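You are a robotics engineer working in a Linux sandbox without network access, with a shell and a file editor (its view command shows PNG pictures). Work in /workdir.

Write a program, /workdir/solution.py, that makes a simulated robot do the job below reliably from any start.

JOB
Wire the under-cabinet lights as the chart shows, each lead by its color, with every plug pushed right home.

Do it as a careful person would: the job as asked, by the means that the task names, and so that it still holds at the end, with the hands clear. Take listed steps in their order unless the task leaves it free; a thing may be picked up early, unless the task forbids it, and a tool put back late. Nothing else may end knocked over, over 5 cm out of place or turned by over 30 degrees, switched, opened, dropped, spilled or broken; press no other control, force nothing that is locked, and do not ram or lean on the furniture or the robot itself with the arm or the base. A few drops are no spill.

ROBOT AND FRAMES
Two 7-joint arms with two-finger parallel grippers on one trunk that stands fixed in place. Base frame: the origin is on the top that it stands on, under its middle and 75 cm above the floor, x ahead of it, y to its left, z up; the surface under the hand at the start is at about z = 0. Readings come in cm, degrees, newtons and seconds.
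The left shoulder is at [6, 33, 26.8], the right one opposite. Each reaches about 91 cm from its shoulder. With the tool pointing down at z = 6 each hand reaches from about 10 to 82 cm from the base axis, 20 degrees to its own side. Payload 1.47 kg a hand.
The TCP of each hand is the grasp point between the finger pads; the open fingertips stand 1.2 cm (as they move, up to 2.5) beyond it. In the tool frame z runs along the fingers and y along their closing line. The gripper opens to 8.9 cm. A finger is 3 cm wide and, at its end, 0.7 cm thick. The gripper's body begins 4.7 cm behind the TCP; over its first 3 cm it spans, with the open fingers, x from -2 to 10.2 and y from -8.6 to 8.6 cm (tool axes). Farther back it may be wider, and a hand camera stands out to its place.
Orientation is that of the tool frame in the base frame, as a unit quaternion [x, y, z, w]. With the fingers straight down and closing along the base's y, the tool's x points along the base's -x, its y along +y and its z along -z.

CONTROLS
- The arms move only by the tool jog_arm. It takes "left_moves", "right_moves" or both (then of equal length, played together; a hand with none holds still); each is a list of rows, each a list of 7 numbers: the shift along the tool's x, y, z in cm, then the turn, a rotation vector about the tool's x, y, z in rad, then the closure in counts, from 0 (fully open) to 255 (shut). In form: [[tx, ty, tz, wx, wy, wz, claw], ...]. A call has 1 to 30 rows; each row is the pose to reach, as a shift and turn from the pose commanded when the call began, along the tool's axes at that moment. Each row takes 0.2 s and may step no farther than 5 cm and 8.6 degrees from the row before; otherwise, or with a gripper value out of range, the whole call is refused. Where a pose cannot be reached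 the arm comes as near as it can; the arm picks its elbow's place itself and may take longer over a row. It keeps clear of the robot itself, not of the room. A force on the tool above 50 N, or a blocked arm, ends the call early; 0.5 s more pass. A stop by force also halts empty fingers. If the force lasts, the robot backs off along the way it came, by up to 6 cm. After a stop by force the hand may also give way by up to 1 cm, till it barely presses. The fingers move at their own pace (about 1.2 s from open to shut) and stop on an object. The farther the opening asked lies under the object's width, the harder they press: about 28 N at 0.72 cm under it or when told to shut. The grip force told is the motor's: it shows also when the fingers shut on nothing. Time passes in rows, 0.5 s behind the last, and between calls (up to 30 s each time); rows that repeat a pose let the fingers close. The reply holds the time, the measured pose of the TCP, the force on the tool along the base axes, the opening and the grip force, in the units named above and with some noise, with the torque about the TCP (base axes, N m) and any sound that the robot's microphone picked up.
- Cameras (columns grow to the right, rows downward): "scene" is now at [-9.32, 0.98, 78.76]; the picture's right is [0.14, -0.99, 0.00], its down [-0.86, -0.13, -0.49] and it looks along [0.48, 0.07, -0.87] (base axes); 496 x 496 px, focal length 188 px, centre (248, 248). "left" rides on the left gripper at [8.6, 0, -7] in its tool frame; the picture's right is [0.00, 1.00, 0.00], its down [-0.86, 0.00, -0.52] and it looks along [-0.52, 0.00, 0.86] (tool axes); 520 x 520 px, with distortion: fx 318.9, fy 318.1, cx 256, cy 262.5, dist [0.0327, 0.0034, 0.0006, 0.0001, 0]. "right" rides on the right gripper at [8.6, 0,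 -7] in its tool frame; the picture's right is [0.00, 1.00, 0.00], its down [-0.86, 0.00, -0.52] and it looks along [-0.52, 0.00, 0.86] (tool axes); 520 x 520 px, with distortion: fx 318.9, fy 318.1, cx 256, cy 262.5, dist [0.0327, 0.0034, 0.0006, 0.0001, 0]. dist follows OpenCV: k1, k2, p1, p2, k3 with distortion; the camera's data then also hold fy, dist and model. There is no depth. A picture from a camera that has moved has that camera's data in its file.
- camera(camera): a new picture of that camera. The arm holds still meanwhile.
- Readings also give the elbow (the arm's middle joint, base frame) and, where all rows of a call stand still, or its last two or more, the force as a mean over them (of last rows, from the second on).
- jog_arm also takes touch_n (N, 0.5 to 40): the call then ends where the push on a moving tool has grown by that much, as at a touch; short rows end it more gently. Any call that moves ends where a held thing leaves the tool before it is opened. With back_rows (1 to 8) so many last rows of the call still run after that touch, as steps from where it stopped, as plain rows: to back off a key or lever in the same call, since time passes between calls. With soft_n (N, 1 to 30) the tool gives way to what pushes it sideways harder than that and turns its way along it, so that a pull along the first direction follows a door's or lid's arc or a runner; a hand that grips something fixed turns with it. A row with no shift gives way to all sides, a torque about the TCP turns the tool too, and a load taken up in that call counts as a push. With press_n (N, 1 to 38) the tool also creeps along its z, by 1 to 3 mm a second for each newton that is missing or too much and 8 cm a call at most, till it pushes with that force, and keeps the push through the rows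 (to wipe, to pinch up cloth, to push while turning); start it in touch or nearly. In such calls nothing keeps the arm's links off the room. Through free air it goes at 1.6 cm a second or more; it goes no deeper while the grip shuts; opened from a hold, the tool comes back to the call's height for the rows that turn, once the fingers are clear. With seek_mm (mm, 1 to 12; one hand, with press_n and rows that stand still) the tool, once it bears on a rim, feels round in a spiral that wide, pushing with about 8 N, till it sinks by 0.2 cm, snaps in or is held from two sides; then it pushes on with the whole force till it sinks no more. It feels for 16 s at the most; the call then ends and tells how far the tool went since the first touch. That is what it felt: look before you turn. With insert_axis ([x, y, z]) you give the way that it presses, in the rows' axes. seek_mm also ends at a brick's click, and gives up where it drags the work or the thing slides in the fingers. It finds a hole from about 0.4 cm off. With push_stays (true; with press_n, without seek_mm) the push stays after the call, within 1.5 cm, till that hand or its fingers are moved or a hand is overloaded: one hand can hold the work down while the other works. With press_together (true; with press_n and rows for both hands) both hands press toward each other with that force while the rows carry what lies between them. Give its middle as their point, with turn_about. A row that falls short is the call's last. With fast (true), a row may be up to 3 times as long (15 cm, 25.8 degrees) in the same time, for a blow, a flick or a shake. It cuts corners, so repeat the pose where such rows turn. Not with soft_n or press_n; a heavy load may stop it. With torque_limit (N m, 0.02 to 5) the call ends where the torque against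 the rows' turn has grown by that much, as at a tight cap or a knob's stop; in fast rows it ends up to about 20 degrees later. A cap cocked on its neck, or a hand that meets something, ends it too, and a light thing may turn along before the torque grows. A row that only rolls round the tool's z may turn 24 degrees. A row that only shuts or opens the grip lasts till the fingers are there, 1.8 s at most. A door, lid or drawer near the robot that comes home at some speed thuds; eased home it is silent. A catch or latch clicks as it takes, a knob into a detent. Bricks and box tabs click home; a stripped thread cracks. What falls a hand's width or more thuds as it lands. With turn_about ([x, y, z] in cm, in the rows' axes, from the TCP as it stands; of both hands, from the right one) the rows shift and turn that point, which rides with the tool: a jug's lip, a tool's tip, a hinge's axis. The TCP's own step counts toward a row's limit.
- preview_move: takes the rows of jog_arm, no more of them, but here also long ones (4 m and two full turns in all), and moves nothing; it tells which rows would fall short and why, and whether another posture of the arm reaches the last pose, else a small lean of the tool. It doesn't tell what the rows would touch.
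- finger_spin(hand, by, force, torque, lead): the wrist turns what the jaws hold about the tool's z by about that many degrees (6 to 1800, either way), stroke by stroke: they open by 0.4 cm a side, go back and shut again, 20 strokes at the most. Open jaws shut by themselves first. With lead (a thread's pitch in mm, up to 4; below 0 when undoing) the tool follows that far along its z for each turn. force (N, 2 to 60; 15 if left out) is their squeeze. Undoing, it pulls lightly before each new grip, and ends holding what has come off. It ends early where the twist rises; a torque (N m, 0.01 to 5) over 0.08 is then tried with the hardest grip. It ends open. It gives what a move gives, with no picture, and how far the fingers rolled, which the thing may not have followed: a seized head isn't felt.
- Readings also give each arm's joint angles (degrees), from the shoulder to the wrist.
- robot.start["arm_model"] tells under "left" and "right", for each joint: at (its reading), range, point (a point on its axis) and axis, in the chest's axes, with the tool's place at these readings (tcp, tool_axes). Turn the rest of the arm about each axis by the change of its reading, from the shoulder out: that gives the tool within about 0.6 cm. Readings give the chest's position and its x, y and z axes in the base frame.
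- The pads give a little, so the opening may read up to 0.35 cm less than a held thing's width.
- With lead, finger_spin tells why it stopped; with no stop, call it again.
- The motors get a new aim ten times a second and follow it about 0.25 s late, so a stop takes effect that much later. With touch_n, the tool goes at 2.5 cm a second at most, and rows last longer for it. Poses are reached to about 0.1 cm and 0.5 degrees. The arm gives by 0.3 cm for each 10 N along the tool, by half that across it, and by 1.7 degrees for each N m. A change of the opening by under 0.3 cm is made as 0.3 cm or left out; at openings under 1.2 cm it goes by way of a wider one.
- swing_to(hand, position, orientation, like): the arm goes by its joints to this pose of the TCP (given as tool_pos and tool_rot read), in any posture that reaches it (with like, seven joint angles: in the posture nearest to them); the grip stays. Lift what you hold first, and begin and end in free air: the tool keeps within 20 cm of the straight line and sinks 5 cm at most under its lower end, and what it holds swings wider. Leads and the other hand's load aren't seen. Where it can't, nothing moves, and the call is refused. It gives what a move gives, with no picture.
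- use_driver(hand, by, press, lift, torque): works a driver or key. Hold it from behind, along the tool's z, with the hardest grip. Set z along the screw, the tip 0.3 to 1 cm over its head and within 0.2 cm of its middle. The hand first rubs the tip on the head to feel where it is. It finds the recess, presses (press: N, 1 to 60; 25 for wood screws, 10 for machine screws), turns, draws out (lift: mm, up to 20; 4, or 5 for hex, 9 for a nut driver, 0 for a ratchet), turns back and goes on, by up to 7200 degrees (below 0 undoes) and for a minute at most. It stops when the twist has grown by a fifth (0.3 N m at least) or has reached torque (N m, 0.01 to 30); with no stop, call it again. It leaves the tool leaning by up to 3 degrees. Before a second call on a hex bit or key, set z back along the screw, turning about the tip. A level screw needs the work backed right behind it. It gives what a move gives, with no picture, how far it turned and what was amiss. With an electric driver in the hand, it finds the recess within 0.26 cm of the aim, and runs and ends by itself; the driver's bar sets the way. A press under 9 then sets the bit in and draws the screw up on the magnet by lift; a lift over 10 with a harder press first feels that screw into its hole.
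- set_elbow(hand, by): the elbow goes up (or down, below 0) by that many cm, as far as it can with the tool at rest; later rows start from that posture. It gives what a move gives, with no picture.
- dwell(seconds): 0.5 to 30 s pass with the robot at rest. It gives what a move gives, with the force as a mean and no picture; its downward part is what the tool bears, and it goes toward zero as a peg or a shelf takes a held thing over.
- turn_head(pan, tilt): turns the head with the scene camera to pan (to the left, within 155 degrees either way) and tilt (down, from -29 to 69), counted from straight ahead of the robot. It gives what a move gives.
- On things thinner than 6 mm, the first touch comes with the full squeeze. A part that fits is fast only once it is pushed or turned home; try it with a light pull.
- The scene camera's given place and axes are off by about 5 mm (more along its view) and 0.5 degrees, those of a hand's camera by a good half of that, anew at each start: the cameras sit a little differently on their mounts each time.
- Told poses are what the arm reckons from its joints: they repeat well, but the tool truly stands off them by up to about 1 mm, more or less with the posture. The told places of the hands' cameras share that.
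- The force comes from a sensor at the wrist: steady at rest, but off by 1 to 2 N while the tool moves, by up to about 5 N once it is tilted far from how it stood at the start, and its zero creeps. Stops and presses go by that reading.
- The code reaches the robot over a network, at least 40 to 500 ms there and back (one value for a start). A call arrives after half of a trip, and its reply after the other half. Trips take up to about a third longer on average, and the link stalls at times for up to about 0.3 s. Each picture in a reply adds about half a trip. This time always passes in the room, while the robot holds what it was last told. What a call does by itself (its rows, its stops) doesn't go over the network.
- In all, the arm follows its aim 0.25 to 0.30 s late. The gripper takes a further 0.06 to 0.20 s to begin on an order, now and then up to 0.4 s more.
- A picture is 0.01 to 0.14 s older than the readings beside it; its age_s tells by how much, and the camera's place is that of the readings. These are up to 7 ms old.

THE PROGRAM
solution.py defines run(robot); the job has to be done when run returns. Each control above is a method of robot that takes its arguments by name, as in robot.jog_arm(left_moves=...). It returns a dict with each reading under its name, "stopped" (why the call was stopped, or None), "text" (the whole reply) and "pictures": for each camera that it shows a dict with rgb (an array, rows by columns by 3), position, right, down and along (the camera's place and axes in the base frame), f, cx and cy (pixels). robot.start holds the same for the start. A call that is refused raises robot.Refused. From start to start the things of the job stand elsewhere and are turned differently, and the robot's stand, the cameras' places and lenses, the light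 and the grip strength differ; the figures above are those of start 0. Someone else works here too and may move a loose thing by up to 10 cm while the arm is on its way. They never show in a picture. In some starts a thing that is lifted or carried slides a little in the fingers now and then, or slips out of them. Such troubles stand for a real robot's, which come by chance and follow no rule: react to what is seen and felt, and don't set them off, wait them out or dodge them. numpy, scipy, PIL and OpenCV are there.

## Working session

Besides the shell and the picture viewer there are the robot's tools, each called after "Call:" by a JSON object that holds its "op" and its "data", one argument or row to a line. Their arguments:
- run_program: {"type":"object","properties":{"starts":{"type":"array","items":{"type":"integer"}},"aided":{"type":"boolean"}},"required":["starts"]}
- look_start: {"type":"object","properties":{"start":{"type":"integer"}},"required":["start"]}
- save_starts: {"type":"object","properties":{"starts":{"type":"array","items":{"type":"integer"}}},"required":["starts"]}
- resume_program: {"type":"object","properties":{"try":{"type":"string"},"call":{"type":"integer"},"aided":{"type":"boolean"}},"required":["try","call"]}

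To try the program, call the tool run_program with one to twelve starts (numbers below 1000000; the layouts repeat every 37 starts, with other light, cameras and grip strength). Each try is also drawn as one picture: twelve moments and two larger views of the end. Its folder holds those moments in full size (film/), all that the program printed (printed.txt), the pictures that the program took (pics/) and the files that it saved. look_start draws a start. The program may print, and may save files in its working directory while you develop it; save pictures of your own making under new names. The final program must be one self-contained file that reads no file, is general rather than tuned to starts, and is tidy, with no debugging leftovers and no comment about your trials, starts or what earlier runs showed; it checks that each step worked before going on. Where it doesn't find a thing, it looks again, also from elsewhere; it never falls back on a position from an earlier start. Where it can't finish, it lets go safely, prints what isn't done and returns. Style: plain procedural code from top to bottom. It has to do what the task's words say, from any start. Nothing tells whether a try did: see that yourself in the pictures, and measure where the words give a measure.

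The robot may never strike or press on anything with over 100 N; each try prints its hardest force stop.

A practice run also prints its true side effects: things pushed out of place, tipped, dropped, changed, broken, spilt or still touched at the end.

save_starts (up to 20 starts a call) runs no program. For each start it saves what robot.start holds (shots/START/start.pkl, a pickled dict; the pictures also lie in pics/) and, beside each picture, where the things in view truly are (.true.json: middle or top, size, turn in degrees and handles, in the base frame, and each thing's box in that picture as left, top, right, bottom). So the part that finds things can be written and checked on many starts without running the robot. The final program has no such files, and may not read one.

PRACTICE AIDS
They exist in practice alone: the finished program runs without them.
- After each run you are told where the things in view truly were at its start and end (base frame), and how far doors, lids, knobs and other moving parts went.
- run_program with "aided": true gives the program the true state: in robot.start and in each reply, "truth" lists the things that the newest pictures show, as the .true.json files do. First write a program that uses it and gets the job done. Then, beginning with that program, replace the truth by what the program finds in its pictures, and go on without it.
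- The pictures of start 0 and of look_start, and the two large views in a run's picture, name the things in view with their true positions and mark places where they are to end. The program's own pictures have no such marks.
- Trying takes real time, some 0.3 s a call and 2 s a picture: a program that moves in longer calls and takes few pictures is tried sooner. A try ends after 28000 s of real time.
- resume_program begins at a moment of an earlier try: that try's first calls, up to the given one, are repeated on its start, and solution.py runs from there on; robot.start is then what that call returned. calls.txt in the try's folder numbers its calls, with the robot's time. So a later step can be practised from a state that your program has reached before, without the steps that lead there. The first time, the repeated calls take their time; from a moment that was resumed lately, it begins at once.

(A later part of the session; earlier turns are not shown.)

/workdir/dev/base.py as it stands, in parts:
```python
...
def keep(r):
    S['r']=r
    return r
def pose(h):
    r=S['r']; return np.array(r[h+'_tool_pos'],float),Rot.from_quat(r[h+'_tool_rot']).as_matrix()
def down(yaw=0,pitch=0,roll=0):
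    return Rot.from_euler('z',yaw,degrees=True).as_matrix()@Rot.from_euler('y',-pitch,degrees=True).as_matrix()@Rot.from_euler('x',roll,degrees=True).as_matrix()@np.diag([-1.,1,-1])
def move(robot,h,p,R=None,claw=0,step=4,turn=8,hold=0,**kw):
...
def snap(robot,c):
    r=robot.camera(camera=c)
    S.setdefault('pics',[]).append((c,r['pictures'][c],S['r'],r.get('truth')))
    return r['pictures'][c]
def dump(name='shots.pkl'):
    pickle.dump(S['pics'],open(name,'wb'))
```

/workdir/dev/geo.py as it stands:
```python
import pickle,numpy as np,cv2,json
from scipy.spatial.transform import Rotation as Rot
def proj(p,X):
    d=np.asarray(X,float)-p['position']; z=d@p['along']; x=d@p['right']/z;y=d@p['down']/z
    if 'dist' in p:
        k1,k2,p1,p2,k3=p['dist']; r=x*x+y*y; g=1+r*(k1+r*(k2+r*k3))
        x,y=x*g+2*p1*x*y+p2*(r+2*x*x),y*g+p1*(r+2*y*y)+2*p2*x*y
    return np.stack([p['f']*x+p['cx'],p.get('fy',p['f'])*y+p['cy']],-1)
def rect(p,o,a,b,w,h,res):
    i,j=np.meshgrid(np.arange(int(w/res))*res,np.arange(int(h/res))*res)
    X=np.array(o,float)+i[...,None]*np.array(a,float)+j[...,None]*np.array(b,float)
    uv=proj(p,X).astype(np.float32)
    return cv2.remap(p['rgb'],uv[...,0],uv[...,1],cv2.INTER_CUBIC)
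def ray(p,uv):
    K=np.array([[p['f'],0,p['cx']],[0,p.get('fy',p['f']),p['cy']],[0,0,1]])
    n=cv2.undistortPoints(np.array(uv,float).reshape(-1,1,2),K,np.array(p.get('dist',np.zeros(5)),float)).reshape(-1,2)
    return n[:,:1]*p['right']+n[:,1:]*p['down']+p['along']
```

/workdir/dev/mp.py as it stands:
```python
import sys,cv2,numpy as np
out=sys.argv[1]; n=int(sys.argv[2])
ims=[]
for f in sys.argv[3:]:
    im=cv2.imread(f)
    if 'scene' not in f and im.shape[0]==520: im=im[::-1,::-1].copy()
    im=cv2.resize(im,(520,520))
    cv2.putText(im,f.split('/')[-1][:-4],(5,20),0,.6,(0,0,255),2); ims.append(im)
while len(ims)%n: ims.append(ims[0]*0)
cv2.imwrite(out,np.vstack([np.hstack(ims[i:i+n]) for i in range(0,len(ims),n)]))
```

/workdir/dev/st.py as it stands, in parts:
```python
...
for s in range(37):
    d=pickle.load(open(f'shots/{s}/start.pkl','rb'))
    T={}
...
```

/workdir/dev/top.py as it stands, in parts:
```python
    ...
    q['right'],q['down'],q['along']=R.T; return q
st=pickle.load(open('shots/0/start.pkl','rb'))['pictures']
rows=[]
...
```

View /workdir/dev/m1.png

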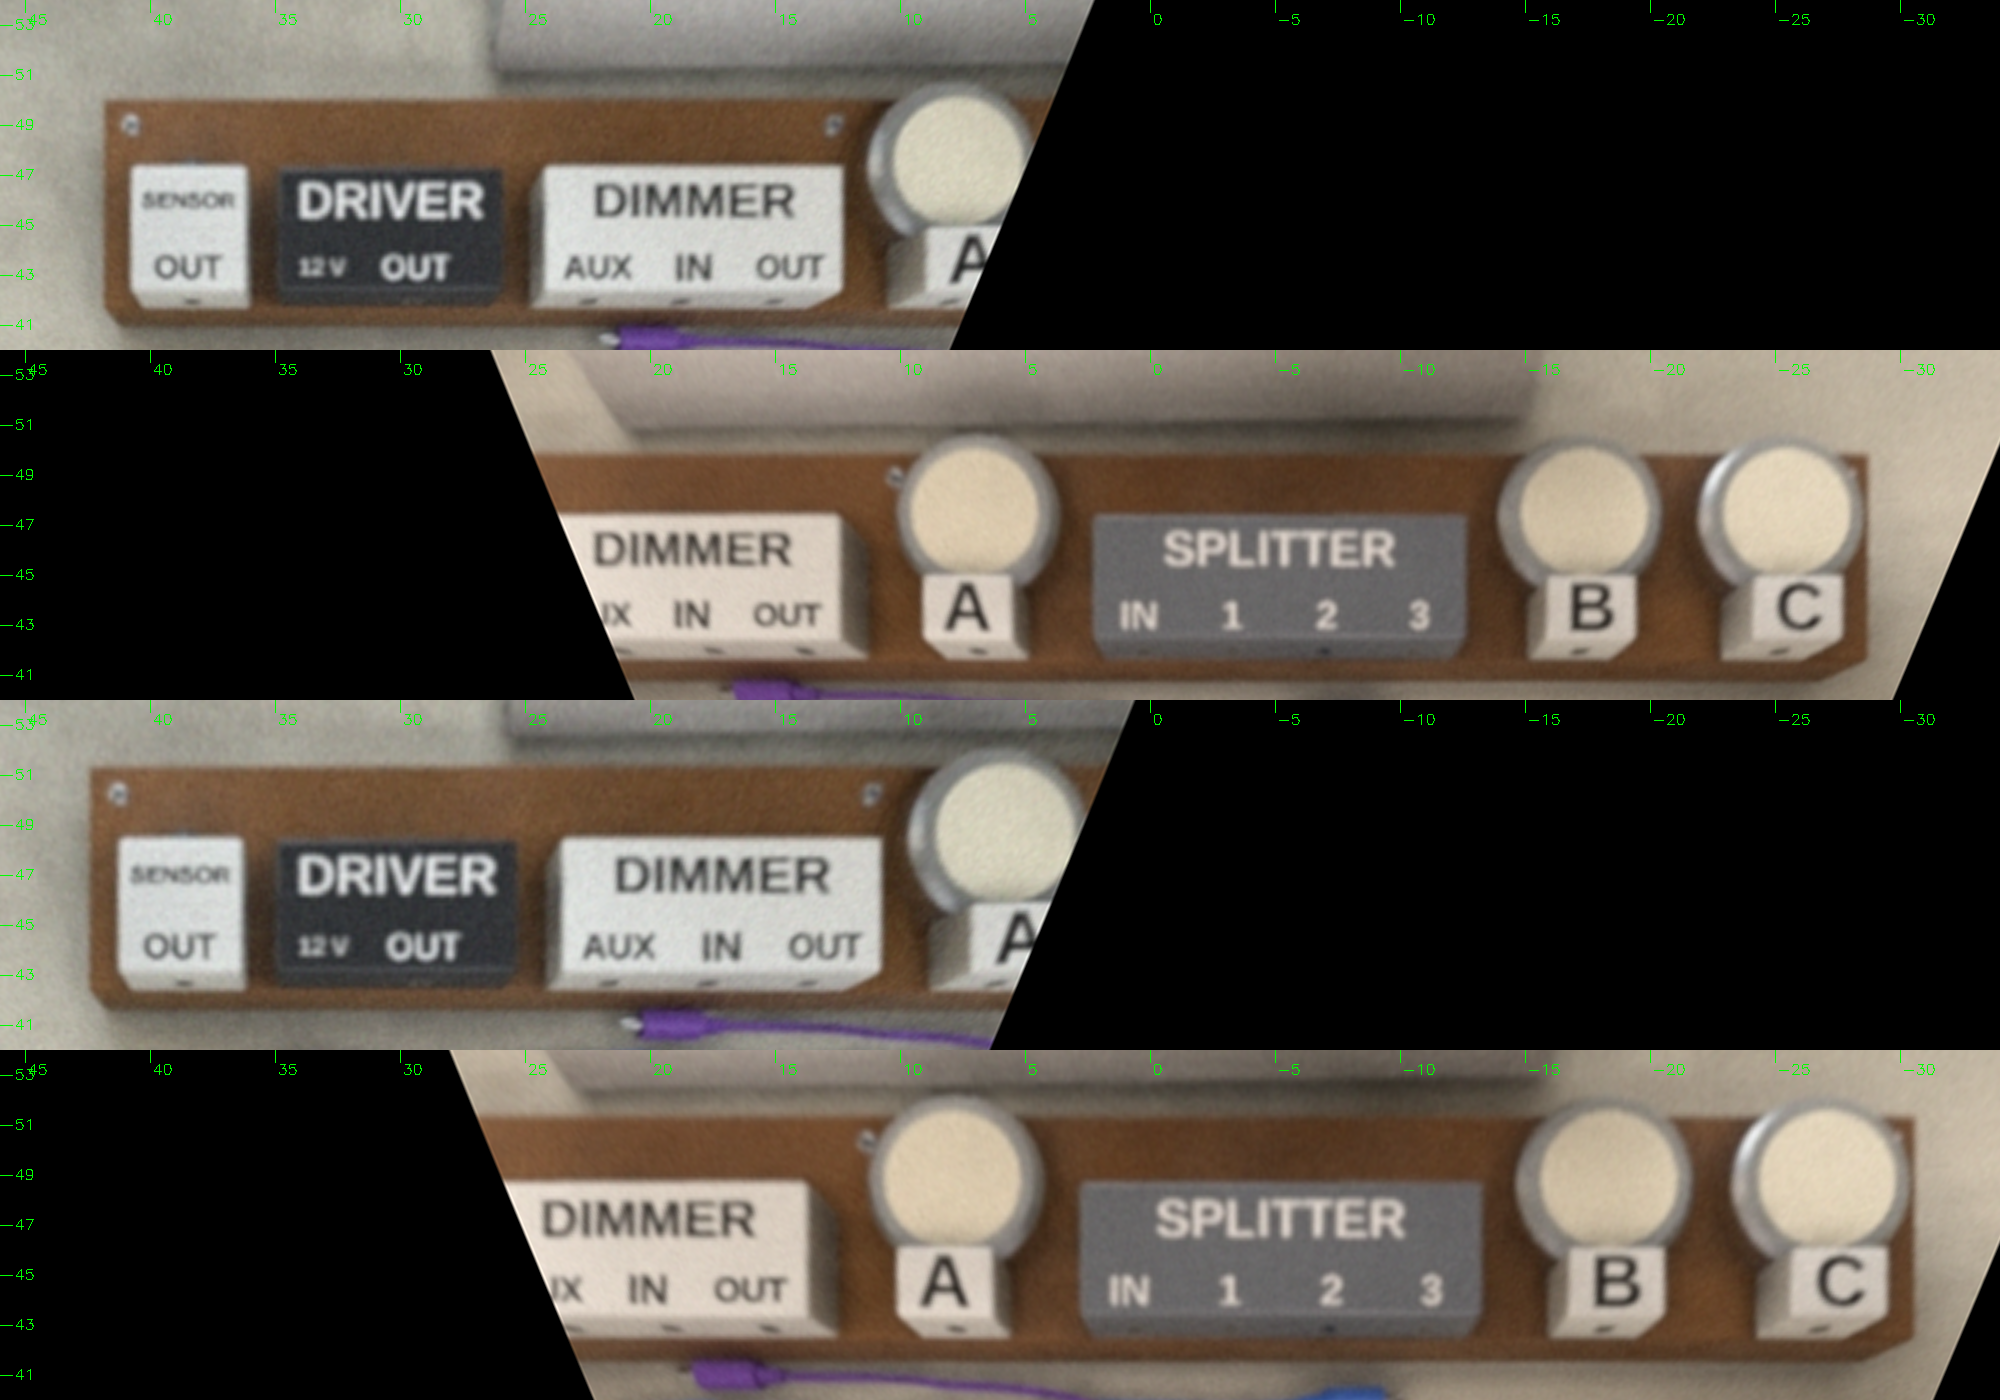

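View /workdir/dev/m2.png

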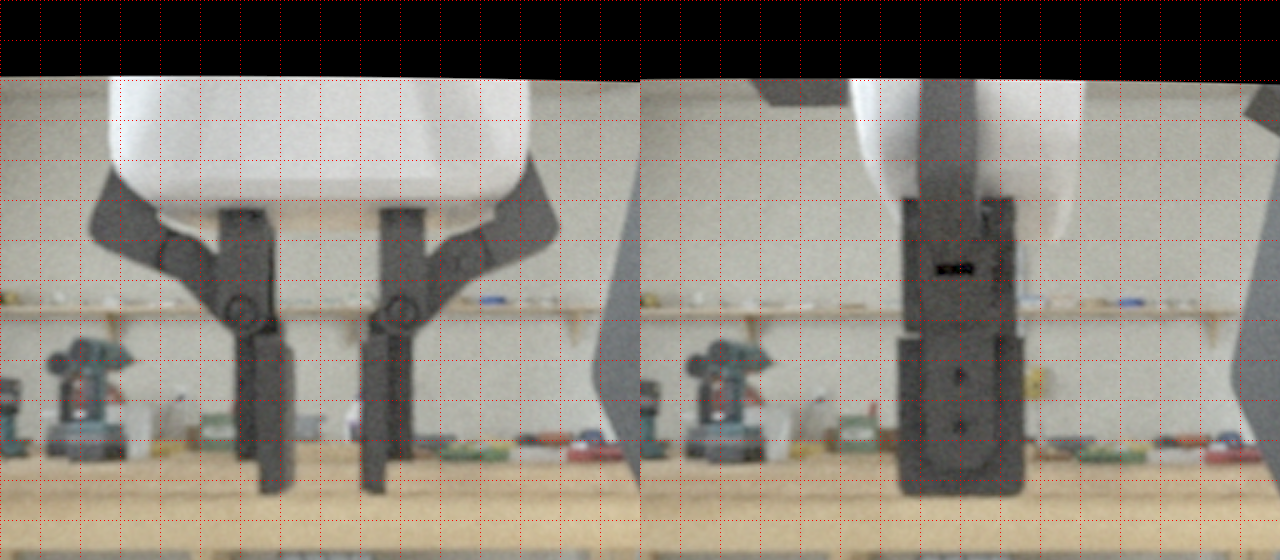

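```bash
cd /workdir; cat > dev/coarse.py <<'E'
import sys; sys.path.insert(0,'dev')
from geo import *
BOX=[(-34.8,-30.1,5,(225,225,220)),(-28.7,-20,5,(55,55,58)),(-18.25,-6.6,5,(225,225,220)),(-3.2,.4,2.6,(225,225,220)),(3.7,18.6,5,(110,112,118)),(21.8,25.4,2.6,(225,225,220)),(30.1,33.7,2.6,(225,225,220))]
def template(res):
    s,t=np.meshgrid(np.arange(-40,40,res/2),np.arange(-3,12,res/2))
    im=np.zeros(s.shape+(3,),np.float32)+(190,185,172)
    im[(abs(s)<36.4)&(t>-1.5)&(t<8)]=(105,65,35)
    for a,b,d,c in BOX:
        if d<3: im[np.hypot(s-(a+b)/2,t-5.4)<3.2]=(200,195,180)
        im[(s>a)&(s<b)&(t>-.5)&(t<d)]=c
    return cv2.resize(im,None,fx=.5,fy=.5,interpolation=cv2.INTER_AREA).astype(np.float32)
def feat(im):
    im=cv2.GaussianBlur(im.astype(np.float32),(0,0),1)+8
    L=np.log(im); return np.dstack([L.mean(2),2*(L[...,0]-L[...,2])])
def coarse(p):
    best=(-1,)
    def search(yaws,c,half,res):
        T=feat(template(res)); best=(-1,)
        for yaw in yaws:
            n=np.array([np.cos(yaw),np.sin(yaw),0]); a=np.array([n[1],-n[0],0])
            o=c-a*(half+40)-n*(half+3)
            im=rect(p,o,a,n,2*half+80,2*half+15,res)
            m=cv2.matchTemplate(feat(im),T,cv2.TM_CCOEFF_NORMED)
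            _,v,_,(i,j)=cv2.minMaxLoc(m)
            if v>best[0]: best=(v,yaw,o+a*(i*res+40)+n*(j*res+3))
        return best
    b=search(np.radians(np.arange(-180,180,3)),np.array([45,0,5.4]),35,.75)
    return search(b[1]+np.radians(np.arange(-3,3.1,.25)),b[2],3,.25)
if __name__=='__main__':
  rows=[];out={}
  for s in range(37):
    P=pickle.load(open(f'shots/{s}/start.pkl','rb'))['pictures']
    v,yaw,c=coarse(P['scene']); print(s,round(v,2),round(np.degrees(yaw),1),c.round(1)); out[s]=(yaw,c)
    n=np.array([np.cos(yaw),np.sin(yaw),0]); a=np.array([n[1],-n[0],0])
    L,R=[rect(P[k],c-40*a+9*n,a,-n,80,10.5,.1) for k in('left','right')]
    im=np.where((np.arange(800)[None,:,None]<350)&(L.sum(2,keepdims=True)>0)|(R.sum(2,keepdims=True)==0),L,R).copy()
    for aa,bb,d,_ in BOX: cv2.rectangle(im,(int(400+aa*10),90),(int(400+bb*10),int(90-10*d)),(0,255,0))
    cv2.putText(im,str(s),(3,20),0,.7,(255,0,0),2); rows.append(im)
  rows.append(rows[0]*0)
  cv2.imwrite('dev/m1.png',np.hstack([np.vstack(rows[:19]),np.vstack(rows[19:])])[...,::-1]); pickle.dump(out,open('dev/coarse.pkl','wb'))
E
time python3 dev/coarse.py | paste - - -
```

```text
0 0.61 -0.8 [41.7  5.5  5.4]	1 0.58 -0.2 [42.3 -3.   5.4]	2 0.63 -0.5 [42.   7.5  5.4]
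3 0.62 -1.0 [42.  -3.2  5.4]	4 0.6 0.0 [41.  -4.2  5.4]	5 0.6 0.2 [41.  -4.   5.4]
6 0.6 -0.2 [41.  -3.2  5.4]	7 0.63 0.0 [40.5 -8.5  5.4]	8 0.6 -0.8 [ 42.  -13.2   5.4]
9 0.63 -0.2 [42.  16.   5.4]	10 0.58 -1.0 [42.5 -3.5  5.4]	11 0.61 0.2 [41.7 -3.   5.4]
12 0.59 -1.0 [41.2 -9.5  5.4]	13 0.61 -0.2 [ 42.  -13.5   5.4]	14 0.6 -0.8 [40.5 -4.2  5.4]
15 0.59 0.0 [ 40.8 -13.5   5.4]	16 0.6 -0.2 [41.  -4.5  5.4]	17 0.59 -0.8 [41.8 -3.7  5.4]
18 0.61 -0.8 [42.3 -3.5  5.4]	19 0.58 -0.5 [42.3 -5.5  5.4]	20 0.59 -90.2 [51.5 -8.7  5.4]
21 0.59 -0.2 [40.8  2.   5.4]	22 0.59 -0.2 [40.3 -4.   5.4]	23 0.56 -90.0 [51.  -7.5  5.4]
24 0.57 -0.8 [41.5 -8.5  5.4]	25 0.59 -0.5 [42.  -3.7  5.4]	26 0.58 -0.5 [41.5 -4.2  5.4]
27 0.59 -1.0 [41.5  2.3  5.4]	28 0.62 -1.8 [41.8 -3.8  5.4]	29 0.6 -0.8 [41.5 -3.5  5.4]
30 0.63 -0.8 [41.  -3.5  5.4]	31 0.6 0.5 [40.  -3.3  5.4]	32 0.6 -0.5 [40.3  6.5  5.4]
33 0.61 -0.2 [42.3  2.3  5.4]	34 0.58 -0.5 [41.5 -3.5  5.4]	35 0.6 0.0 [42.8  6.8  5.4]
36 0.58 -1.2 [41.3 -3.2  5.4]		
real	0m20.247s
user	0m20.181s
sys	0m0.232s
```

View /workdir/dev/m1.png

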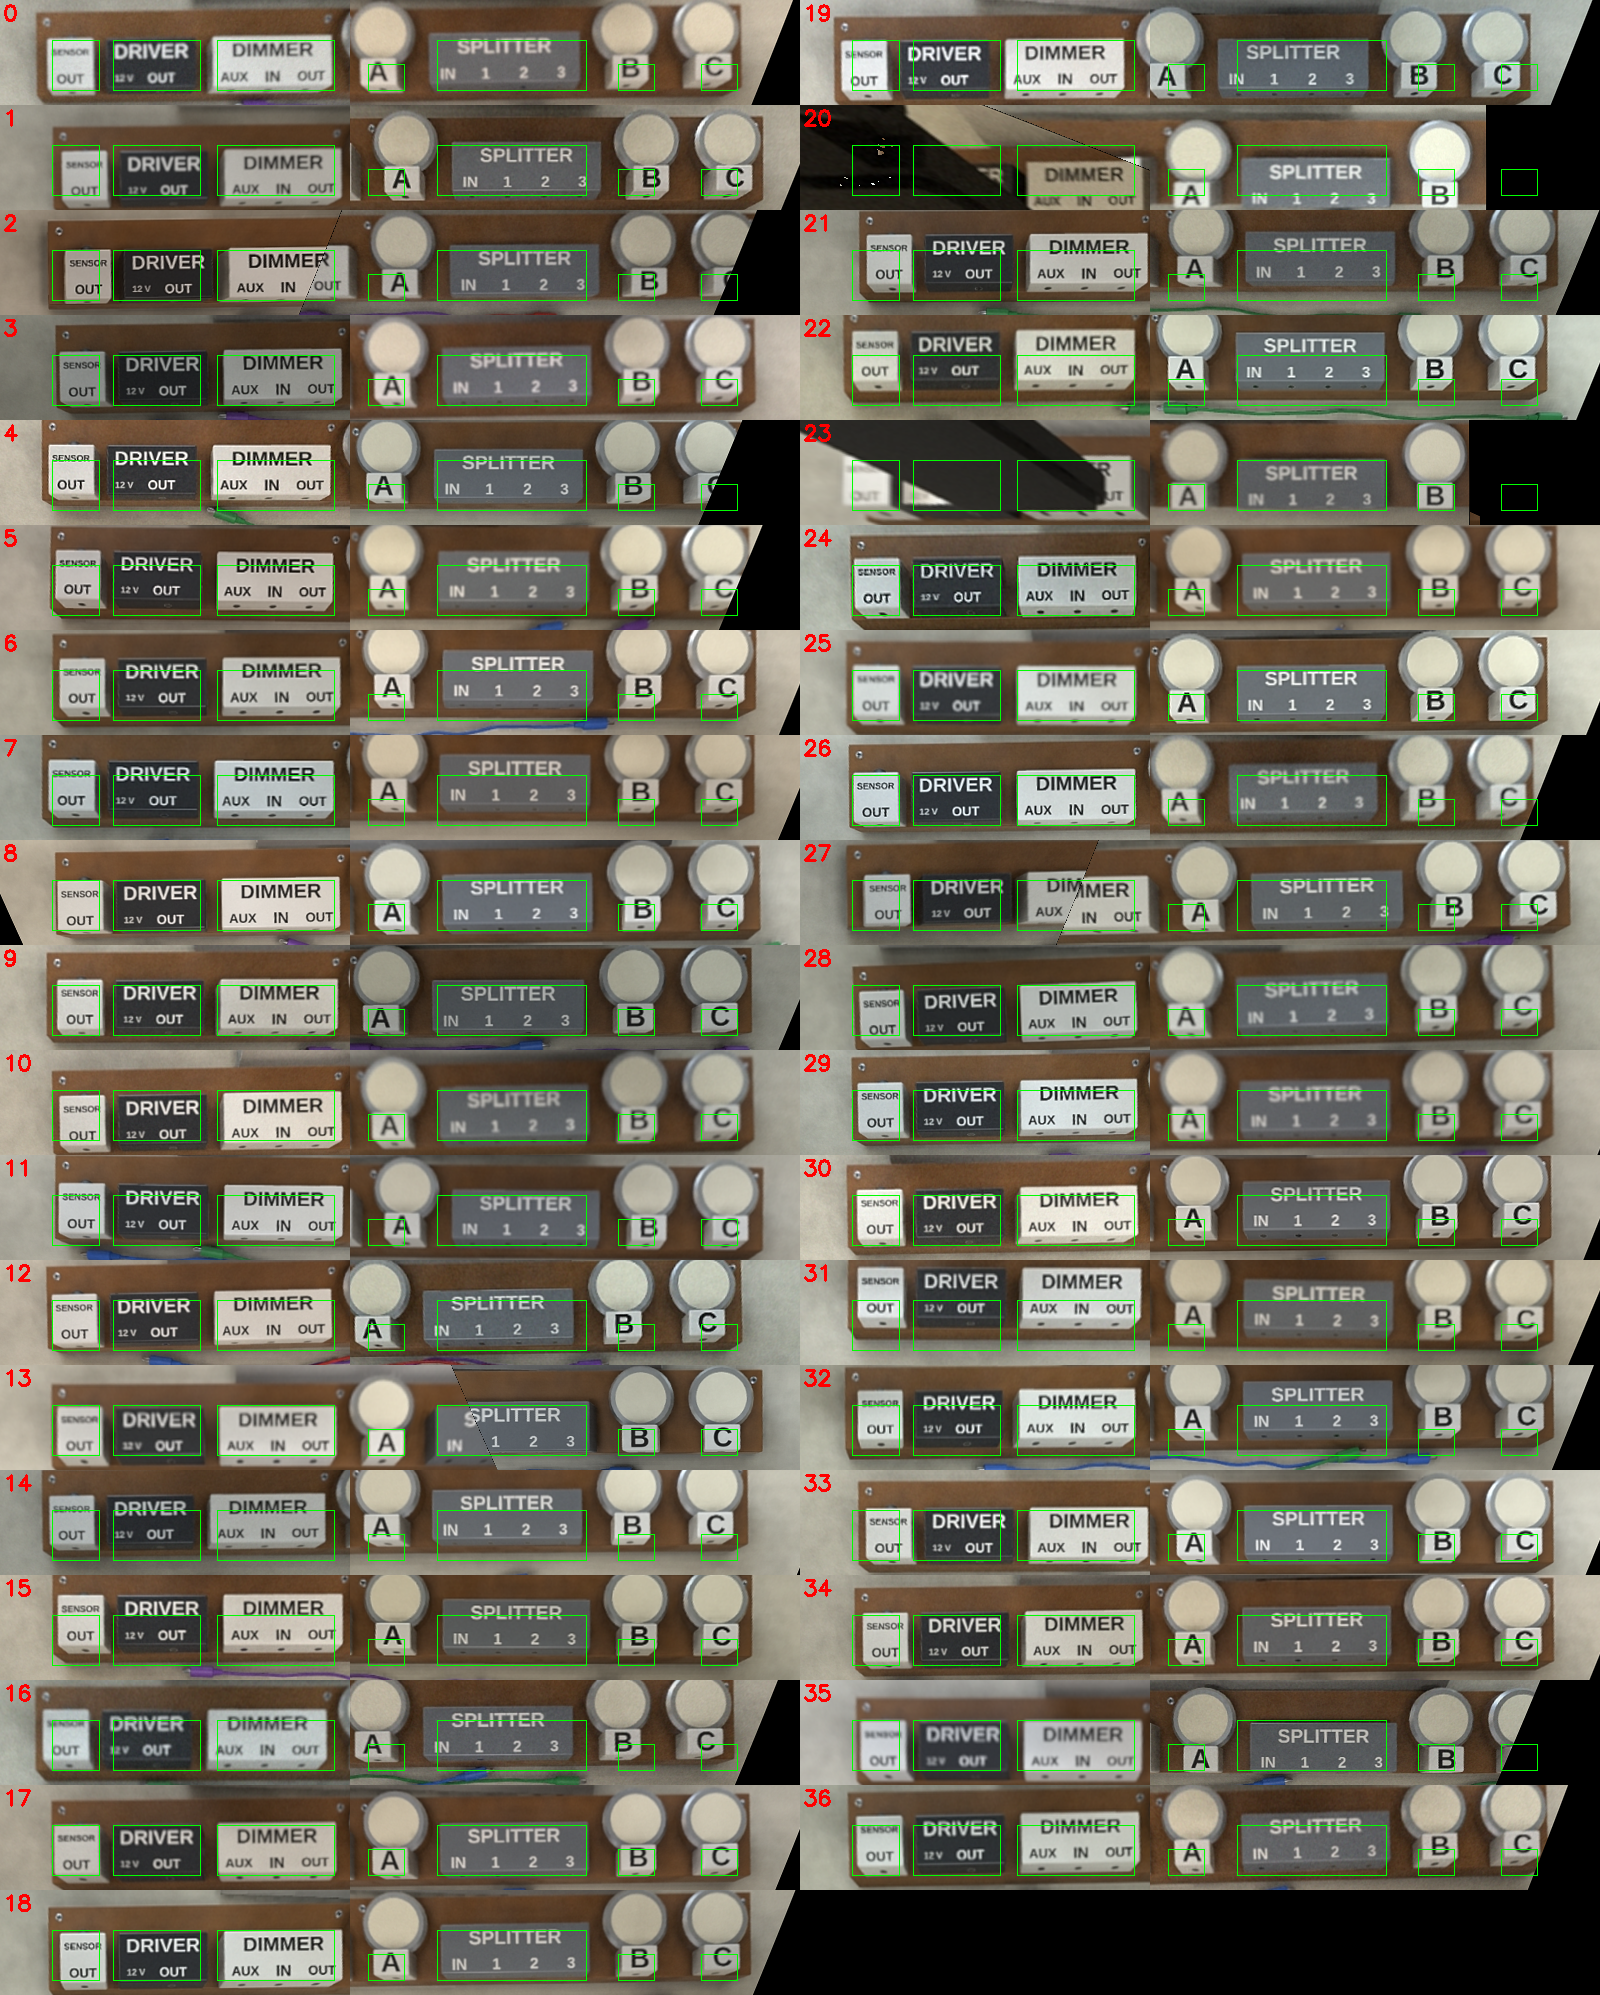

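```bash
cd /workdir; cat dev/base.py > solution.py; cat >> solution.py <<'E'
def prev(robot,h,p,R):
    p0,R0=pose(h)
    d=R0.T@(np.array(p)-p0); w=Rot.from_matrix(R0.T@R).as_rotvec()
    r=robot.preview_move(**{h+'_moves':[[float(x) for x in [*d,*w,0]]]})
    print('PREV',p,{k:v for k,v in r.items()})
def run(robot):
    keep(robot.start)
    prev(robot,'right',[41,-45,6],down(0)); prev(robot,'right',[41,-25,6],down(0)); prev(robot,'right',[83,-7,6],down(-90));prev(robot,'right',[41,-45,6],down(90))
    # lengthwise pinch of the purple plug at the rail
    c=np.array([41.8,18.4,0])
    move(robot,'left',[40.7,18.4,10],down(0),claw=90,hold=2); snap(robot,'left')
    move(robot,'left',[40.7,18.4,2.6],down(0),claw=90,step=.5,touch_n=3); snap(robot,'left')
    p,_=pose('left')
    move(robot,'left',p,down(0),claw=140,hold=2); snap(robot,'left')
    move(robot,'left',p+[0,0,1.5],down(0),claw=140,hold=2); snap(robot,'left')
    move(robot,'left',p+[-6,3,1.5],down(0),claw=140,hold=2); snap(robot,'left')
    move(robot,'left',p+[-6,3,0.2],down(0),claw=140,hold=2)
    move(robot,'left',p+[-6,3,0.2],down(0),claw=90,hold=2)
    move(robot,'left',p+[-3,3,10],down(0),claw=90,hold=2); snap(robot,'left')
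    yaw=180+90-360; d=np.array([np.cos(np.radians(yaw)),np.sin(np.radians(yaw)),0])
    g=np.array([27.4,-21.7,2.95])-.35*d
    move(robot,'right',g+[0,0,5],down(yaw),claw=185,hold=1)
    move(robot,'right',g,down(yaw),claw=185,step=1,hold=1)
    move(robot,'right',g,claw=255,hold=1); snap(robot,'right')
    move(robot,'right',g+[0,0,6],claw=255)
    P=np.array([42.5-1.7,-17.52,4.2+2.35])
    move(robot,'right',P+[-4,0,2],down(0),claw=255)
    for off in [(0,0),(.2,0),(-.2,0),(0,.2),(0,-.2),(.3,0),(0,.3),(-.4,0),(0,-.4)]:
        print('OFF',off)
        Q=P+[0,*off]
        move(robot,'right',Q+[-1.6,0,0],down(0),claw=255,hold=1); snap(robot,'right')
        r=move(robot,'right',Q+[1.2,0,0],down(0),claw=255,step=.15,touch_n=22)
        if off==(0,0):
            for k in np.arange(0,-1,-.1): move(robot,'right',Q+[k,0,0],down(0),claw=255,hold=1)
        move(robot,'right',Q+[-2,0,0],down(0),claw=255,step=.3)
    dump()
E
```

```text
(no output)
```

Call:
{"op": "run_program", "data": {
  "starts": [0]
}}

```text
start 0: the program ran to its end; ended at 112 s after 70 calls; force stops 0; side effects: none; picture: runs/006_start0/film.png
truly, at the start (base frame, cm): black lead middle [24.6, 24.9, 0.2]; black plug middle [29.8, 45.3, 0.6], turned -12.0 degrees; yellow lead middle [20.8, 2.5, 0.3]; red lead middle [32.0, 12.5, 0.2]; red plug middle [30.8, 33.4, 0.6], turned -4.0 degrees; red plug middle [29.9, -7.9, 0.6], turned 158.0 degrees; green lead middle [30.0, -1.1, 0.3]; green plug middle [39.0, 17.3, 0.6], turned -43.0 degrees; green plug middle [27.4, -21.7, 0.6], turned 180.0 degrees; blue lead middle [40.2, 12.9, 0.2]; blue plug middle [39.2, 33.9, 0.6], turned 3.0 degrees; blue plug middle [40.6, -8.2, 0.6], turned -178.0 degrees; purple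 lead middle [38.3, -2.2, 0.3]; purple plug middle [41.8, 18.4, 0.6], turned -1.0 degrees; purple plug middle [33.0, -22.5, 0.6], turned 170.0 degrees; wiring chart middle [64.0, 4.5, 13.3], turned -89.0 degrees
truly, at the end (base frame, cm): black lead middle [24.6, 24.9, 0.2]; yellow lead middle [20.8, 2.5, 0.3]; red lead middle [32.0, 12.5, 0.2]; red plug middle [30.8, 33.4, 0.6], turned -4.0 degrees; red plug middle [29.9, -7.9, 0.6], turned 158.0 degrees; green lead middle [29.6, -1.1, 0.5]; green plug middle [37.6, 18.2, 0.7], turned 151.0 degrees; blue lead middle [40.2, 12.8, 0.2]; blue plug middle [39.2, 33.9, 0.6], turned 4.0 degrees; blue plug middle [40.6, -8.2, 0.6], turned -178.0 degrees; purple lead middle [35.4, 0.1, 0.5]; purple plug middle [36.3, 21.1, 0.7], turned -7.0 degrees; purple plug middle [33.9, -20.8, 0.6], turned 168.0 degrees; wiring chart middle [64.0, 4.5, 13.3], turned -89.0 degrees
 -17.22   6.55] err [-1.   -0.02  0.05] [-0.1 -0.2  0.1] F [-1.0, -0.4, -0.1] [0.06, 0.03, -0.01] 0.0 20.5 [  31    1   -7  146    0   32 -156] stopped in row 19 (right hand): the force on the tool changed by as much as was asked; the commanded pose now lies on the row's line, as far along as the tool got 84.9 []
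right [ 38.8  -17.22   6.55] err [ 0.01 -0.02 -0.05] [ 0.  -0.8 -0.5] F [0.7, -0.2, -0.2] [0.03, 0.12, 0.0] 0.0 20.3 [  32   -2   -6  151   -1   31 -153] None 87.2 []
OFF (0, 0.3)
right [ 39.2  -17.52   6.85] err [ 0.01 -0.01 -0.02] [ 0.  -0.7 -0.5] F [0.2, -0.3, 0.1] [0.04, 0.04, -0.01] 0.0 20.1 [  32   -2   -6  150   -1   32 -154] None 88.2 []
right [ 42.   -17.52   6.85] err [-0.99 -0.04 -0.06] [-0.3 -0.2 -0.1] F [-0.5, -0.4, 0.0] [0.02, 0.06, -0.01] 0.0 20.5 [  31    1   -7  147    0   33 -156] stopped in row 19 (right hand): the force on the tool changed by as much as was asked; the commanded pose now lies on the row's line, as far along as the tool got 93.0 []
right [ 38.8  -17.52   6.85] err [0.04 0.06 0.06] [ 0.2 -0.2 -0.1] F [0.3, -0.3, -0.4] [0.04, 0.05, -0.01] 0.0 20.5 [  31   -3   -6  151    0   32 -154] None 95.2 []
OFF (-0.4, 0)
right [ 39.2  -17.92   6.55] err [0.01 0.07 0.04] [ 0.2 -0.1 -0.1] F [-0.1, 0.0, -0.2] [-0.02, 0.0, 0.0] 0.0 20.7 [  31   -2   -6  150    0   32 -155] None 96.3 []
right [ 42.   -17.92   6.55] err [-0.99 -0.01 -0.01] [0.  0.3 0.1] F [-0.2, -0.4, -0.1] [0.03, 0.09, -0.01] 0.0 19.7 [  30    1   -7  147    0   33 -157] stopped in row 19 (right hand): the force on the tool changed by as much as was asked; the commanded pose now lies on the row's line, as far along as the tool got 101.2 []
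right [ 38.8  -17.92   6.55] err [0.01 0.03 0.07] [ 0.6 -0.6 -0.3] F [0.4, 0.1, -0.3] [0.0, 0.06, 0.0] 0.0 21.1 [  31   -3   -6  152    0   31 -155] None 103.5 []
OFF (0, -0.4)
right [ 39.2  -17.52   6.15] err [0.01 0.01 0.  ] [ 0.6 -0.6 -0.3] F [0.2, -0.2, -0.2] [0.03, 0.04, -0.01] 0.0 20.4 [  31   -1   -6  151    0   30 -155] None 104.5 []
right [ 42.   -17.52   6.15] err [-1.    0.02 -0.02] [ 0.3 -0.1 -0.1] F [-0.2, -0.6, -0.3] [0.06, 0.05, -0.01] 0.0 20.5 [  30    2   -6  147    1   31 -157] stopped in row 19 (right hand): the force on the tool changed by as much as was asked; the commanded pose now lies on the row's line, as far along as the tool got 109.5 []
right [ 38.8  -17.52   6.15] err [0.03 0.05 0.07] [ 0.5 -0.7 -0.5] F [0.3, -0.4, -0.4] [0.07, 0.04, -0.01] 0.0 20.3 [  31   -2   -5  151    0   30 -154] None 111.7 []
```

```bash
cd /workdir; R=$(ls -d runs/* | tail -1); echo $R; cut -c1-700 $R/printed.txt | sed 's/the force on the tool changed.*tool got/TOUCH/'; python3 dev/mp.py dev/m1.png 4 $(ls $R/pics/*.png | grep -v 000_)
```

```text
runs/006_start0
PREV [41, -45, 6] {'stopped': None, 'text': 'every row is in reach', 'every row is in reach': '', 'pictures': {}}
PREV [41, -25, 6] {'stopped': None, 'text': 'every row is in reach', 'every row is in reach': '', 'pictures': {}}
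PREV [83, -7, 6] {'stopped': None, 'text': 'right hand would fall short: row 1 (row 1: the arm is stretched; short by 11.7 cm and 21.0 degrees; no clear posture reaches the last pose from here)', 'right hand would fall short': 'row 1 (row 1: the arm is stretched; short by 11.7 cm and 21.0 degrees; no clear posture reaches the last pose from here)', 'pictures': {}}
PREV [41, -45, 6] {'stopped': None, 'text': 'right hand would fall short: row 1 (row 1: joint 2, 7 at its end (1 is at the shoulder); short by 16.1 cm and 31.0 degrees; another posture of the arm reaches the last pose)', 'right hand would fall short': 'row 1 (row 1: joint 2, 7 at its end (1 is at the shoulder); short by 16.1 cm and 31.0 degrees; another posture of the arm reaches the last pose)', 'pictures': {}}
left [40.7 18.4 10. ] err [0.01 0.03 0.02] [ 0.   0.  -0.1] F [-0.2, -0.1, -0.4] [0.01, -0.03, 0.0] 5.8 0.1 [  56   -6  -33  146   -6   39 -153] None 2.9 []
left [40.7 18.4  2.6] err [0.03 0.01 0.04] [-0.1  0.   0. ] F [-0.1, 0.0, 0.6] [-0.04, -0.03, 0.0] 5.8 0.0 [  54    8  -30  148   10   25 -164] None 6.7 []
left [40.73 18.41  2.64] err [0.01 0.08 0.1 ] [-0.2 -0.1  0. ] F [-0.8, 1.0, 3.0] [-0.02, 0.0, 0.01] 4.48 18.6 [  54    8  -30  148   10   25 -164] None 8.7 []
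left [40.73 18.41  4.14] err [ 0.02 -0.01 -0.04] [-0.1 -0.1  0. ] F [-0.2, -0.1, -0.4] [0.02, -0.02, 0.0] 4.48 18.2 [  55    5  -31  148    6   27 -162] None 10.2 []
left [34.73 21.41  4.14] err [ 0.02 -0.02 -0.03] [-0.1 -0.1  0. ] F [-0.2, -0.2, -0.1] [0.02, -0.04, 0.0] 4.48 18.5 [  52   -8  -32  162  -10   25 -151] None 11.8 []
left [34.73 21.41  2.84] err [0.   0.05 0.07] [-0.1 -0.1  0. ] F [0.0, -0.3, 0.2] [0.02, 0.01, 0.0] 4.48 17.7 [  53   -5  -33  162   -6   22 -154] None 13.2 []
left [34.73 21.41  2.84] err [0.   0.05 0.07] [-0.2 -0.1  0. ] F [-0.1, -0.3, 0.2] [0.05, -0.01, 0.0] 5.76 0.0 [  53   -5  -33  162   -6   22 -154] None 14.7 []
left [37.73 21.41 12.64] err [-0.04 -0.02  0.04] [-0.1 -0.1  0. ] F [-0.1, -0.3, -0.1] [0.04, -0.01, 0.0] 5.76 0.1 [  52  -20  -33  152  -15   46 -149] None 16.4 []
right [ 27.4  -21.35   7.95] err [ 0.03 -0.04  0.01] [0.1 0.2 0.2] F [0.0, -0.3, -0.1] [0.03, 0.01, 0.01] 2.48 0.0 [ 21 -31  10 172   8  39 -67] None 19.9 []
right [ 27.4  -21.35   2.95] err [0.16 0.05 0.13] [0.1 0.1 0.2] F [1.4, -0.5, 2.9] [0.1, 0.07, 0.0] 2.52 0.1 [ 21 -17  10 174   8  23 -67] None 21.8 []
right [ 27.4  -21.35   2.95] err [-0.01  0.02  0.01] [0.1 0.1 0.2] F [0.3, -0.1, -0.2] [0.01, 0.05, 0.0] 0.0 20.1 [ 21 -17  10 174   8  22 -67] None 23.2 []
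right [ 27.4  -21.35   8.95] err [ 0.01 -0.02  0.01] [ 0.2 -0.1  0.2] F [0.1, 0.0, -0.2] [0.0, 0.02, -0.01] 0.0 20.5 [ 21 -34   9 172   8  42 -67] None 24.5 []
right [ 36.8  -17.52   8.55] err [ 0.05 -0.01  0.01] [-0.1  0.1  0. ] F [0.0, -0.4, -0.2] [0.07, 0.01, 0.0] 0.0 20.6 [  34   -9   -8  153   -2   36 -152] None 27.6 []
OFF (0, 0)
right [ 39.2  -17.52   6.55] err [ 0.07 -0.02 -0.  ] [-0.1  0.1 -0.2] F [0.1, 0.1, 0.1] [-0.02, 0.02, 0.01] 0.0 20.5 [  34   -2   -9  150   -1   32 -154] None 28.6 []
right [ 42.   -17.52   6.55] err [-0.98  0.02 -0.04] [-0.5  0.5  0.1] F [-0.5, -0.3, -0.3] [0.03, 0.0, 0.0] 0.0 20.2 [  33    2   -9  146    0   33 -156] stopped in row 19 (right hand): TOUCH 33.6 []
right [ 40.8  -17.52   6.55] err [0.   0.01 0.1 ] [ 0.3 -0.5  0.1] F [0.2, -0.3, -0.1] [0.04, 0.03, -0.01] 0.0 20.5 [  33    0   -9  147    0   32 -156] None 34.6 []
right [ 40.7  -17.52   6.55] err [-0.01  0.    0.09] [ 0.3 -0.5  0.1] F [0.0, -0.3, 0.0] [0.04, 0.0, -0.01] 0.0 20.7 [  33    0   -9  148    0   32 -156] None 35.7 []
right [ 40.6  -17.52   6.55] err [-0.01 -0.03  0.1 ] [ 0.3 -0.5  0.1] F [0.2, -0.2, -0.1] [0.02, 0.03, 0.0] 0.0 20.6 [  33    0   -9  148    0   32 -156] None 36.8 []
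right [ 40.5  -17.52   6.55] err [ 0.   -0.05  0.09] [ 0.3 -0.5  0.1] F [-0.1, -0.2, -0.4] [0.03, -0.01, 0.0] 0.0 20.8 [  33    0   -9  148    0   32 -156] None 37.9 []
right [ 40.4  -17.52   6.55] err [-0.02 -0.06  0.09] [ 0.3 -0.5  0.1] F [0.0, -0.2, -0.1] [0.03, 0.01, -0.01] 0.0 20.4 [  33    0   -9  148    0   32 -156] None 39.0 []
right [ 40.3  -17.52   6.55] err [-0.01 -0.05  0.07] [ 0.3 -0.5  0.1] F [0.3, 0.1, 0.0] [-0.01, 0.05, -0.01] 0.0 20.7 [  33    0   -9  148    0   32 -156] None 40.0 []
right [ 40.2  -17.52   6.55] err [-0.04  0.04  0.09] [ 0.3 -0.5  0.1] F [0.0, 0.2, -0.1] [-0.03, 0.01, 0.0] 0.0 20.8 [  33   -1   -9  148    0   32 -156] None 41.1 []
right [ 40.1  -17.52   6.55] err [-0.03  0.02  0.07] [ 0.3 -0.5  0.1] F [0.3, -0.1, -0.1] [0.01, 0.05, 0.0] 0.0 20.1 [  33   -1   -9  149    0   32 -156] None 42.2 []
right [ 40.   -17.52   6.55] err [-0.01  0.    0.08] [ 0.3 -0.5  0.1] F [0.1, -0.4, -0.1] [0.06, 0.03, 0.0] 0.0 20.7 [  33   -1   -9  149    0   31 -156] None 43.5 []
right [ 39.9  -17.52   6.55] err [ 0.   -0.02  0.07] [ 0.3 -0.5  0.1] F [0.1, -0.5, -0.1] [0.08, 0.04, 0.0] 0.0 21.1 [  33   -1   -9  149    0   31 -155] None 44.5 []
right [ 38.8  -17.52   6.55] err [0.   0.02 0.05] [ 0.3 -0.5  0.1] F [0.4, -0.3, -0.2] [0.05, 0.07, 0.0] 0.0 21.4 [  33   -3   -8  151   -1   31 -154] None 46.0 []
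OFF (0.2, 0)
right [ 39.2  -17.32   6.55] err [ 0.   -0.02  0.04] [ 0.3 -0.5  0.1] F [0.4, -0.2, 0.0] [0.03, 0.07, -0.01] 0.0 19.9 [  33   -2   -8  150    0   31 -154] None 47.1 []
right [ 42.   -17.32   6.55] err [-1.   -0.06  0.01] [0.  0.1 0.3] F [-0.6, -0.4, -0.1] [0.02, 0.09, -0.01] 0.0 20.5 [  33    1   -8  146    0   32 -156] stopped in row 19 (right hand): TOUCH 52.0 []
right [ 38.8  -17.32   6.55] err [0.03 0.08 0.03] [ 0.6 -0.5 -0.2] F [0.3, -0.2, -0.4] [0.04, 0.05, 0.0] 0.0 20.3 [  33   -2   -8  151    0   31 -154] None 54.2 []
OFF (-0.2, 0)
right [ 39.2  -17.72   6.55] err [0.03 0.1  0.02] [ 0.6 -0.5 -0.2] F [0.5, -0.3, 0.1] [0.03, 0.1, 0.0] 0.0 20.7 [  33   -2   -8  150    0   31 -155] None 55.3 []
right [ 42.   -17.72   6.55] err [-1.    0.06  0.02] [ 0.3  0.  -0.1] F [-1.0, -0.4, 0.5] [0.06, 0.05, 0.01] 0.0 20.6 [  32    1   -8  147    1   32 -157] stopped in row 19 (right hand): TOUCH 60.3 []
right [ 38.8  -17.72   6.55] err [ 0.05 -0.01  0.01] [ 0.2 -0.5 -0.1] F [0.3, -0.1, -0.3] [0.0, 0.05, -0.01] 0.0 20.6 [  32   -3   -8  151   -1   31 -155] None 62.6 []
OFF (0, 0.2)
right [ 39.2  -17.52   6.75] err [ 0.02  0.02 -0.03] [ 0.2 -0.5 -0.1] F [0.4, 0.1, 0.0] [-0.02, 0.07, -0.01] 0.0 20.7 [  33   -2   -8  150    0   31 -155] None 63.7 []
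right [ 42.   -17.52   6.75] err [-0.99 -0.05 -0.  ] [0.1 0.1 0.1] F [-0.5, -0.4, 0.0] [0.03, 0.08, -0.01] 0.0 21.0 [  32    1   -8  146    0   33 -157] stopped in row 19 (right hand): TOUCH 68.5 []
right [ 38.8  -17.52   6.75] err [-0.01  0.07 -0.01] [ 0.2 -0.5 -0.5] F [0.4, -0.2, 0.0] [0.03, 0.08, 0.0] 0.0 20.7 [  32   -3   -7  151   -1   31 -154] None 70.8 []
OFF (0, -0.2)
right [ 39.2  -17.52   6.35] err [-0.01  0.04 -0.  ] [ 0.2 -0.3 -0.5] F [0.3, -0.1, 0.0] [0.02, 0.06, 0.0] 0.0 20.8 [  32   -2   -7  150    0   31 -154] None 71.8 []
right [ 42.   -17.52   6.35] err [-0.99  0.07 -0.01] [ 0.   0.  -0.1] F [-0.8, -0.4, 0.5] [0.04, 0.08, -0.01] 0.0 20.5 [  32    1   -8  147    0   32 -156] stopped in row 19 (right hand): TOUCH 76.8 []
right [ 38.8  -17.52   6.35] err [ 0.02  0.03 -0.02] [ 0.1 -0.7 -0.5] F [0.4, -0.6, 0.0] [0.07, 0.07, 0.0] 0.0 20.3 [  32   -2   -7  151   -1   30 -153] None 79.0 []
OFF (0.3, 0)
right [ 39.2  -17.22   6.55] err [ 0.01 -0.01 -0.02] [ 0.1 -0.7 -0.6] F [0.4, -0.6, 0.0] [0.08, 0.07, 0.0] 0.0 20.6 [  32   -2   -7  150   -1   31 -153] None 80.1 []
right [ 42.   -17.22   6.55] err [-1.   -0.02  0.05] [-0.1 -0.2  0.1] F [-1.0, -0.4, -0.1] [0.06, 0.03, -0.01] 0.0 20.5 [  31    1   -7  146    0   32 -156] stopped in row 19 (right hand): TOUCH 84.9 []
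right [ 38.8  -17.22   6.55] err [ 0.01 -0.02 -0.05] [ 0.  -0.8 -0.5] F [0.7, -0.2, -0.2] [0.03, 0.12, 0.0] 0.0 20.3 [  32   -2   -6  151   -1   31 -153] None 87.2 []
OFF (0, 0.3)
right [ 39.2  -17.52   6.85] err [ 0.01 -0.01 -0.02] [ 0.  -0.7 -0.5] F [0.2, -0.3, 0.1] [0.04, 0.04, -0.01] 0.0 20.1 [  32   -2   -6  150   -1   32 -154] None 88.2 []
right [ 42.   -17.52   6.85] err [-0.99 -0.04 -0.06] [-0.3 -0.2 -0.1] F [-0.5, -0.4, 0.0] [0.02, 0.06, -0.01] 0.0 20.5 [  31    1   -7  147    0   33 -156] stopped in row 19 (right hand): TOUCH 93.0 []
right [ 38.8  -17.52   6.85] err [0.04 0.06 0.06] [ 0.2 -0.2 -0.1] F [0.3, -0.3, -0.4] [0.04, 0.05, -0.01] 0.0 20.5 [  31   -3   -6  151    0   32 -154] None 95.2 []
OFF (-0.4, 0)
right [ 39.2  -17.92   6.55] err [0.01 0.07 0.04] [ 0.2 -0.1 -0.1] F [-0.1, 0.0, -0.2] [-0.02, 0.0, 0.0] 0.0 20.7 [  31   -2   -6  150    0   32 -155] None 96.3 []
right [ 42.   -17.92   6.55] err [-0.99 -0.01 -0.01] [0.  0.3 0.1] F [-0.2, -0.4, -0.1] [0.03, 0.09, -0.01] 0.0 19.7 [  30    1   -7  147    0   33 -157] stopped in row 19 (right hand): TOUCH 101.2 []
right [ 38.8  -17.92   6.55] err [0.01 0.03 0.07] [ 0.6 -0.6 -0.3] F [0.4, 0.1, -0.3] [0.0, 0.06, 0.0] 0.0 21.1 [  31   -3   -6  152    0   31 -155] None 103.5 []
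OFF (0, -0.4)
right [ 39.2  -17.52   6.15] err [0.01 0.01 0.  ] [ 0.6 -0.6 -0.3] F [0.2, -0.2, -0.2] [0.03, 0.04, -0.01] 0.0 20.4 [  31   -1   -6  151    0   30 -155] None 104.5 []
right [ 42.   -17.52   6.15] err [-1.    0.02 -0.02] [ 0.3 -0.1 -0.1] F [-0.2, -0.6, -0.3] [0.06, 0.05, -0.01] 0.0 20.5 [  30    2   -6  147    1   31 -157] stopped in row 19 (right hand): TOUCH 109.5 []
right [ 38.8  -17.52   6.15] err [0.03 0.05 0.07] [ 0.5 -0.7 -0.5] F [0.3, -0.4, -0.4] [0.07, 0.04, -0.01] 0.0 20.3 [  31   -2   -5  151    0   30 -154] None 111.7 []
```

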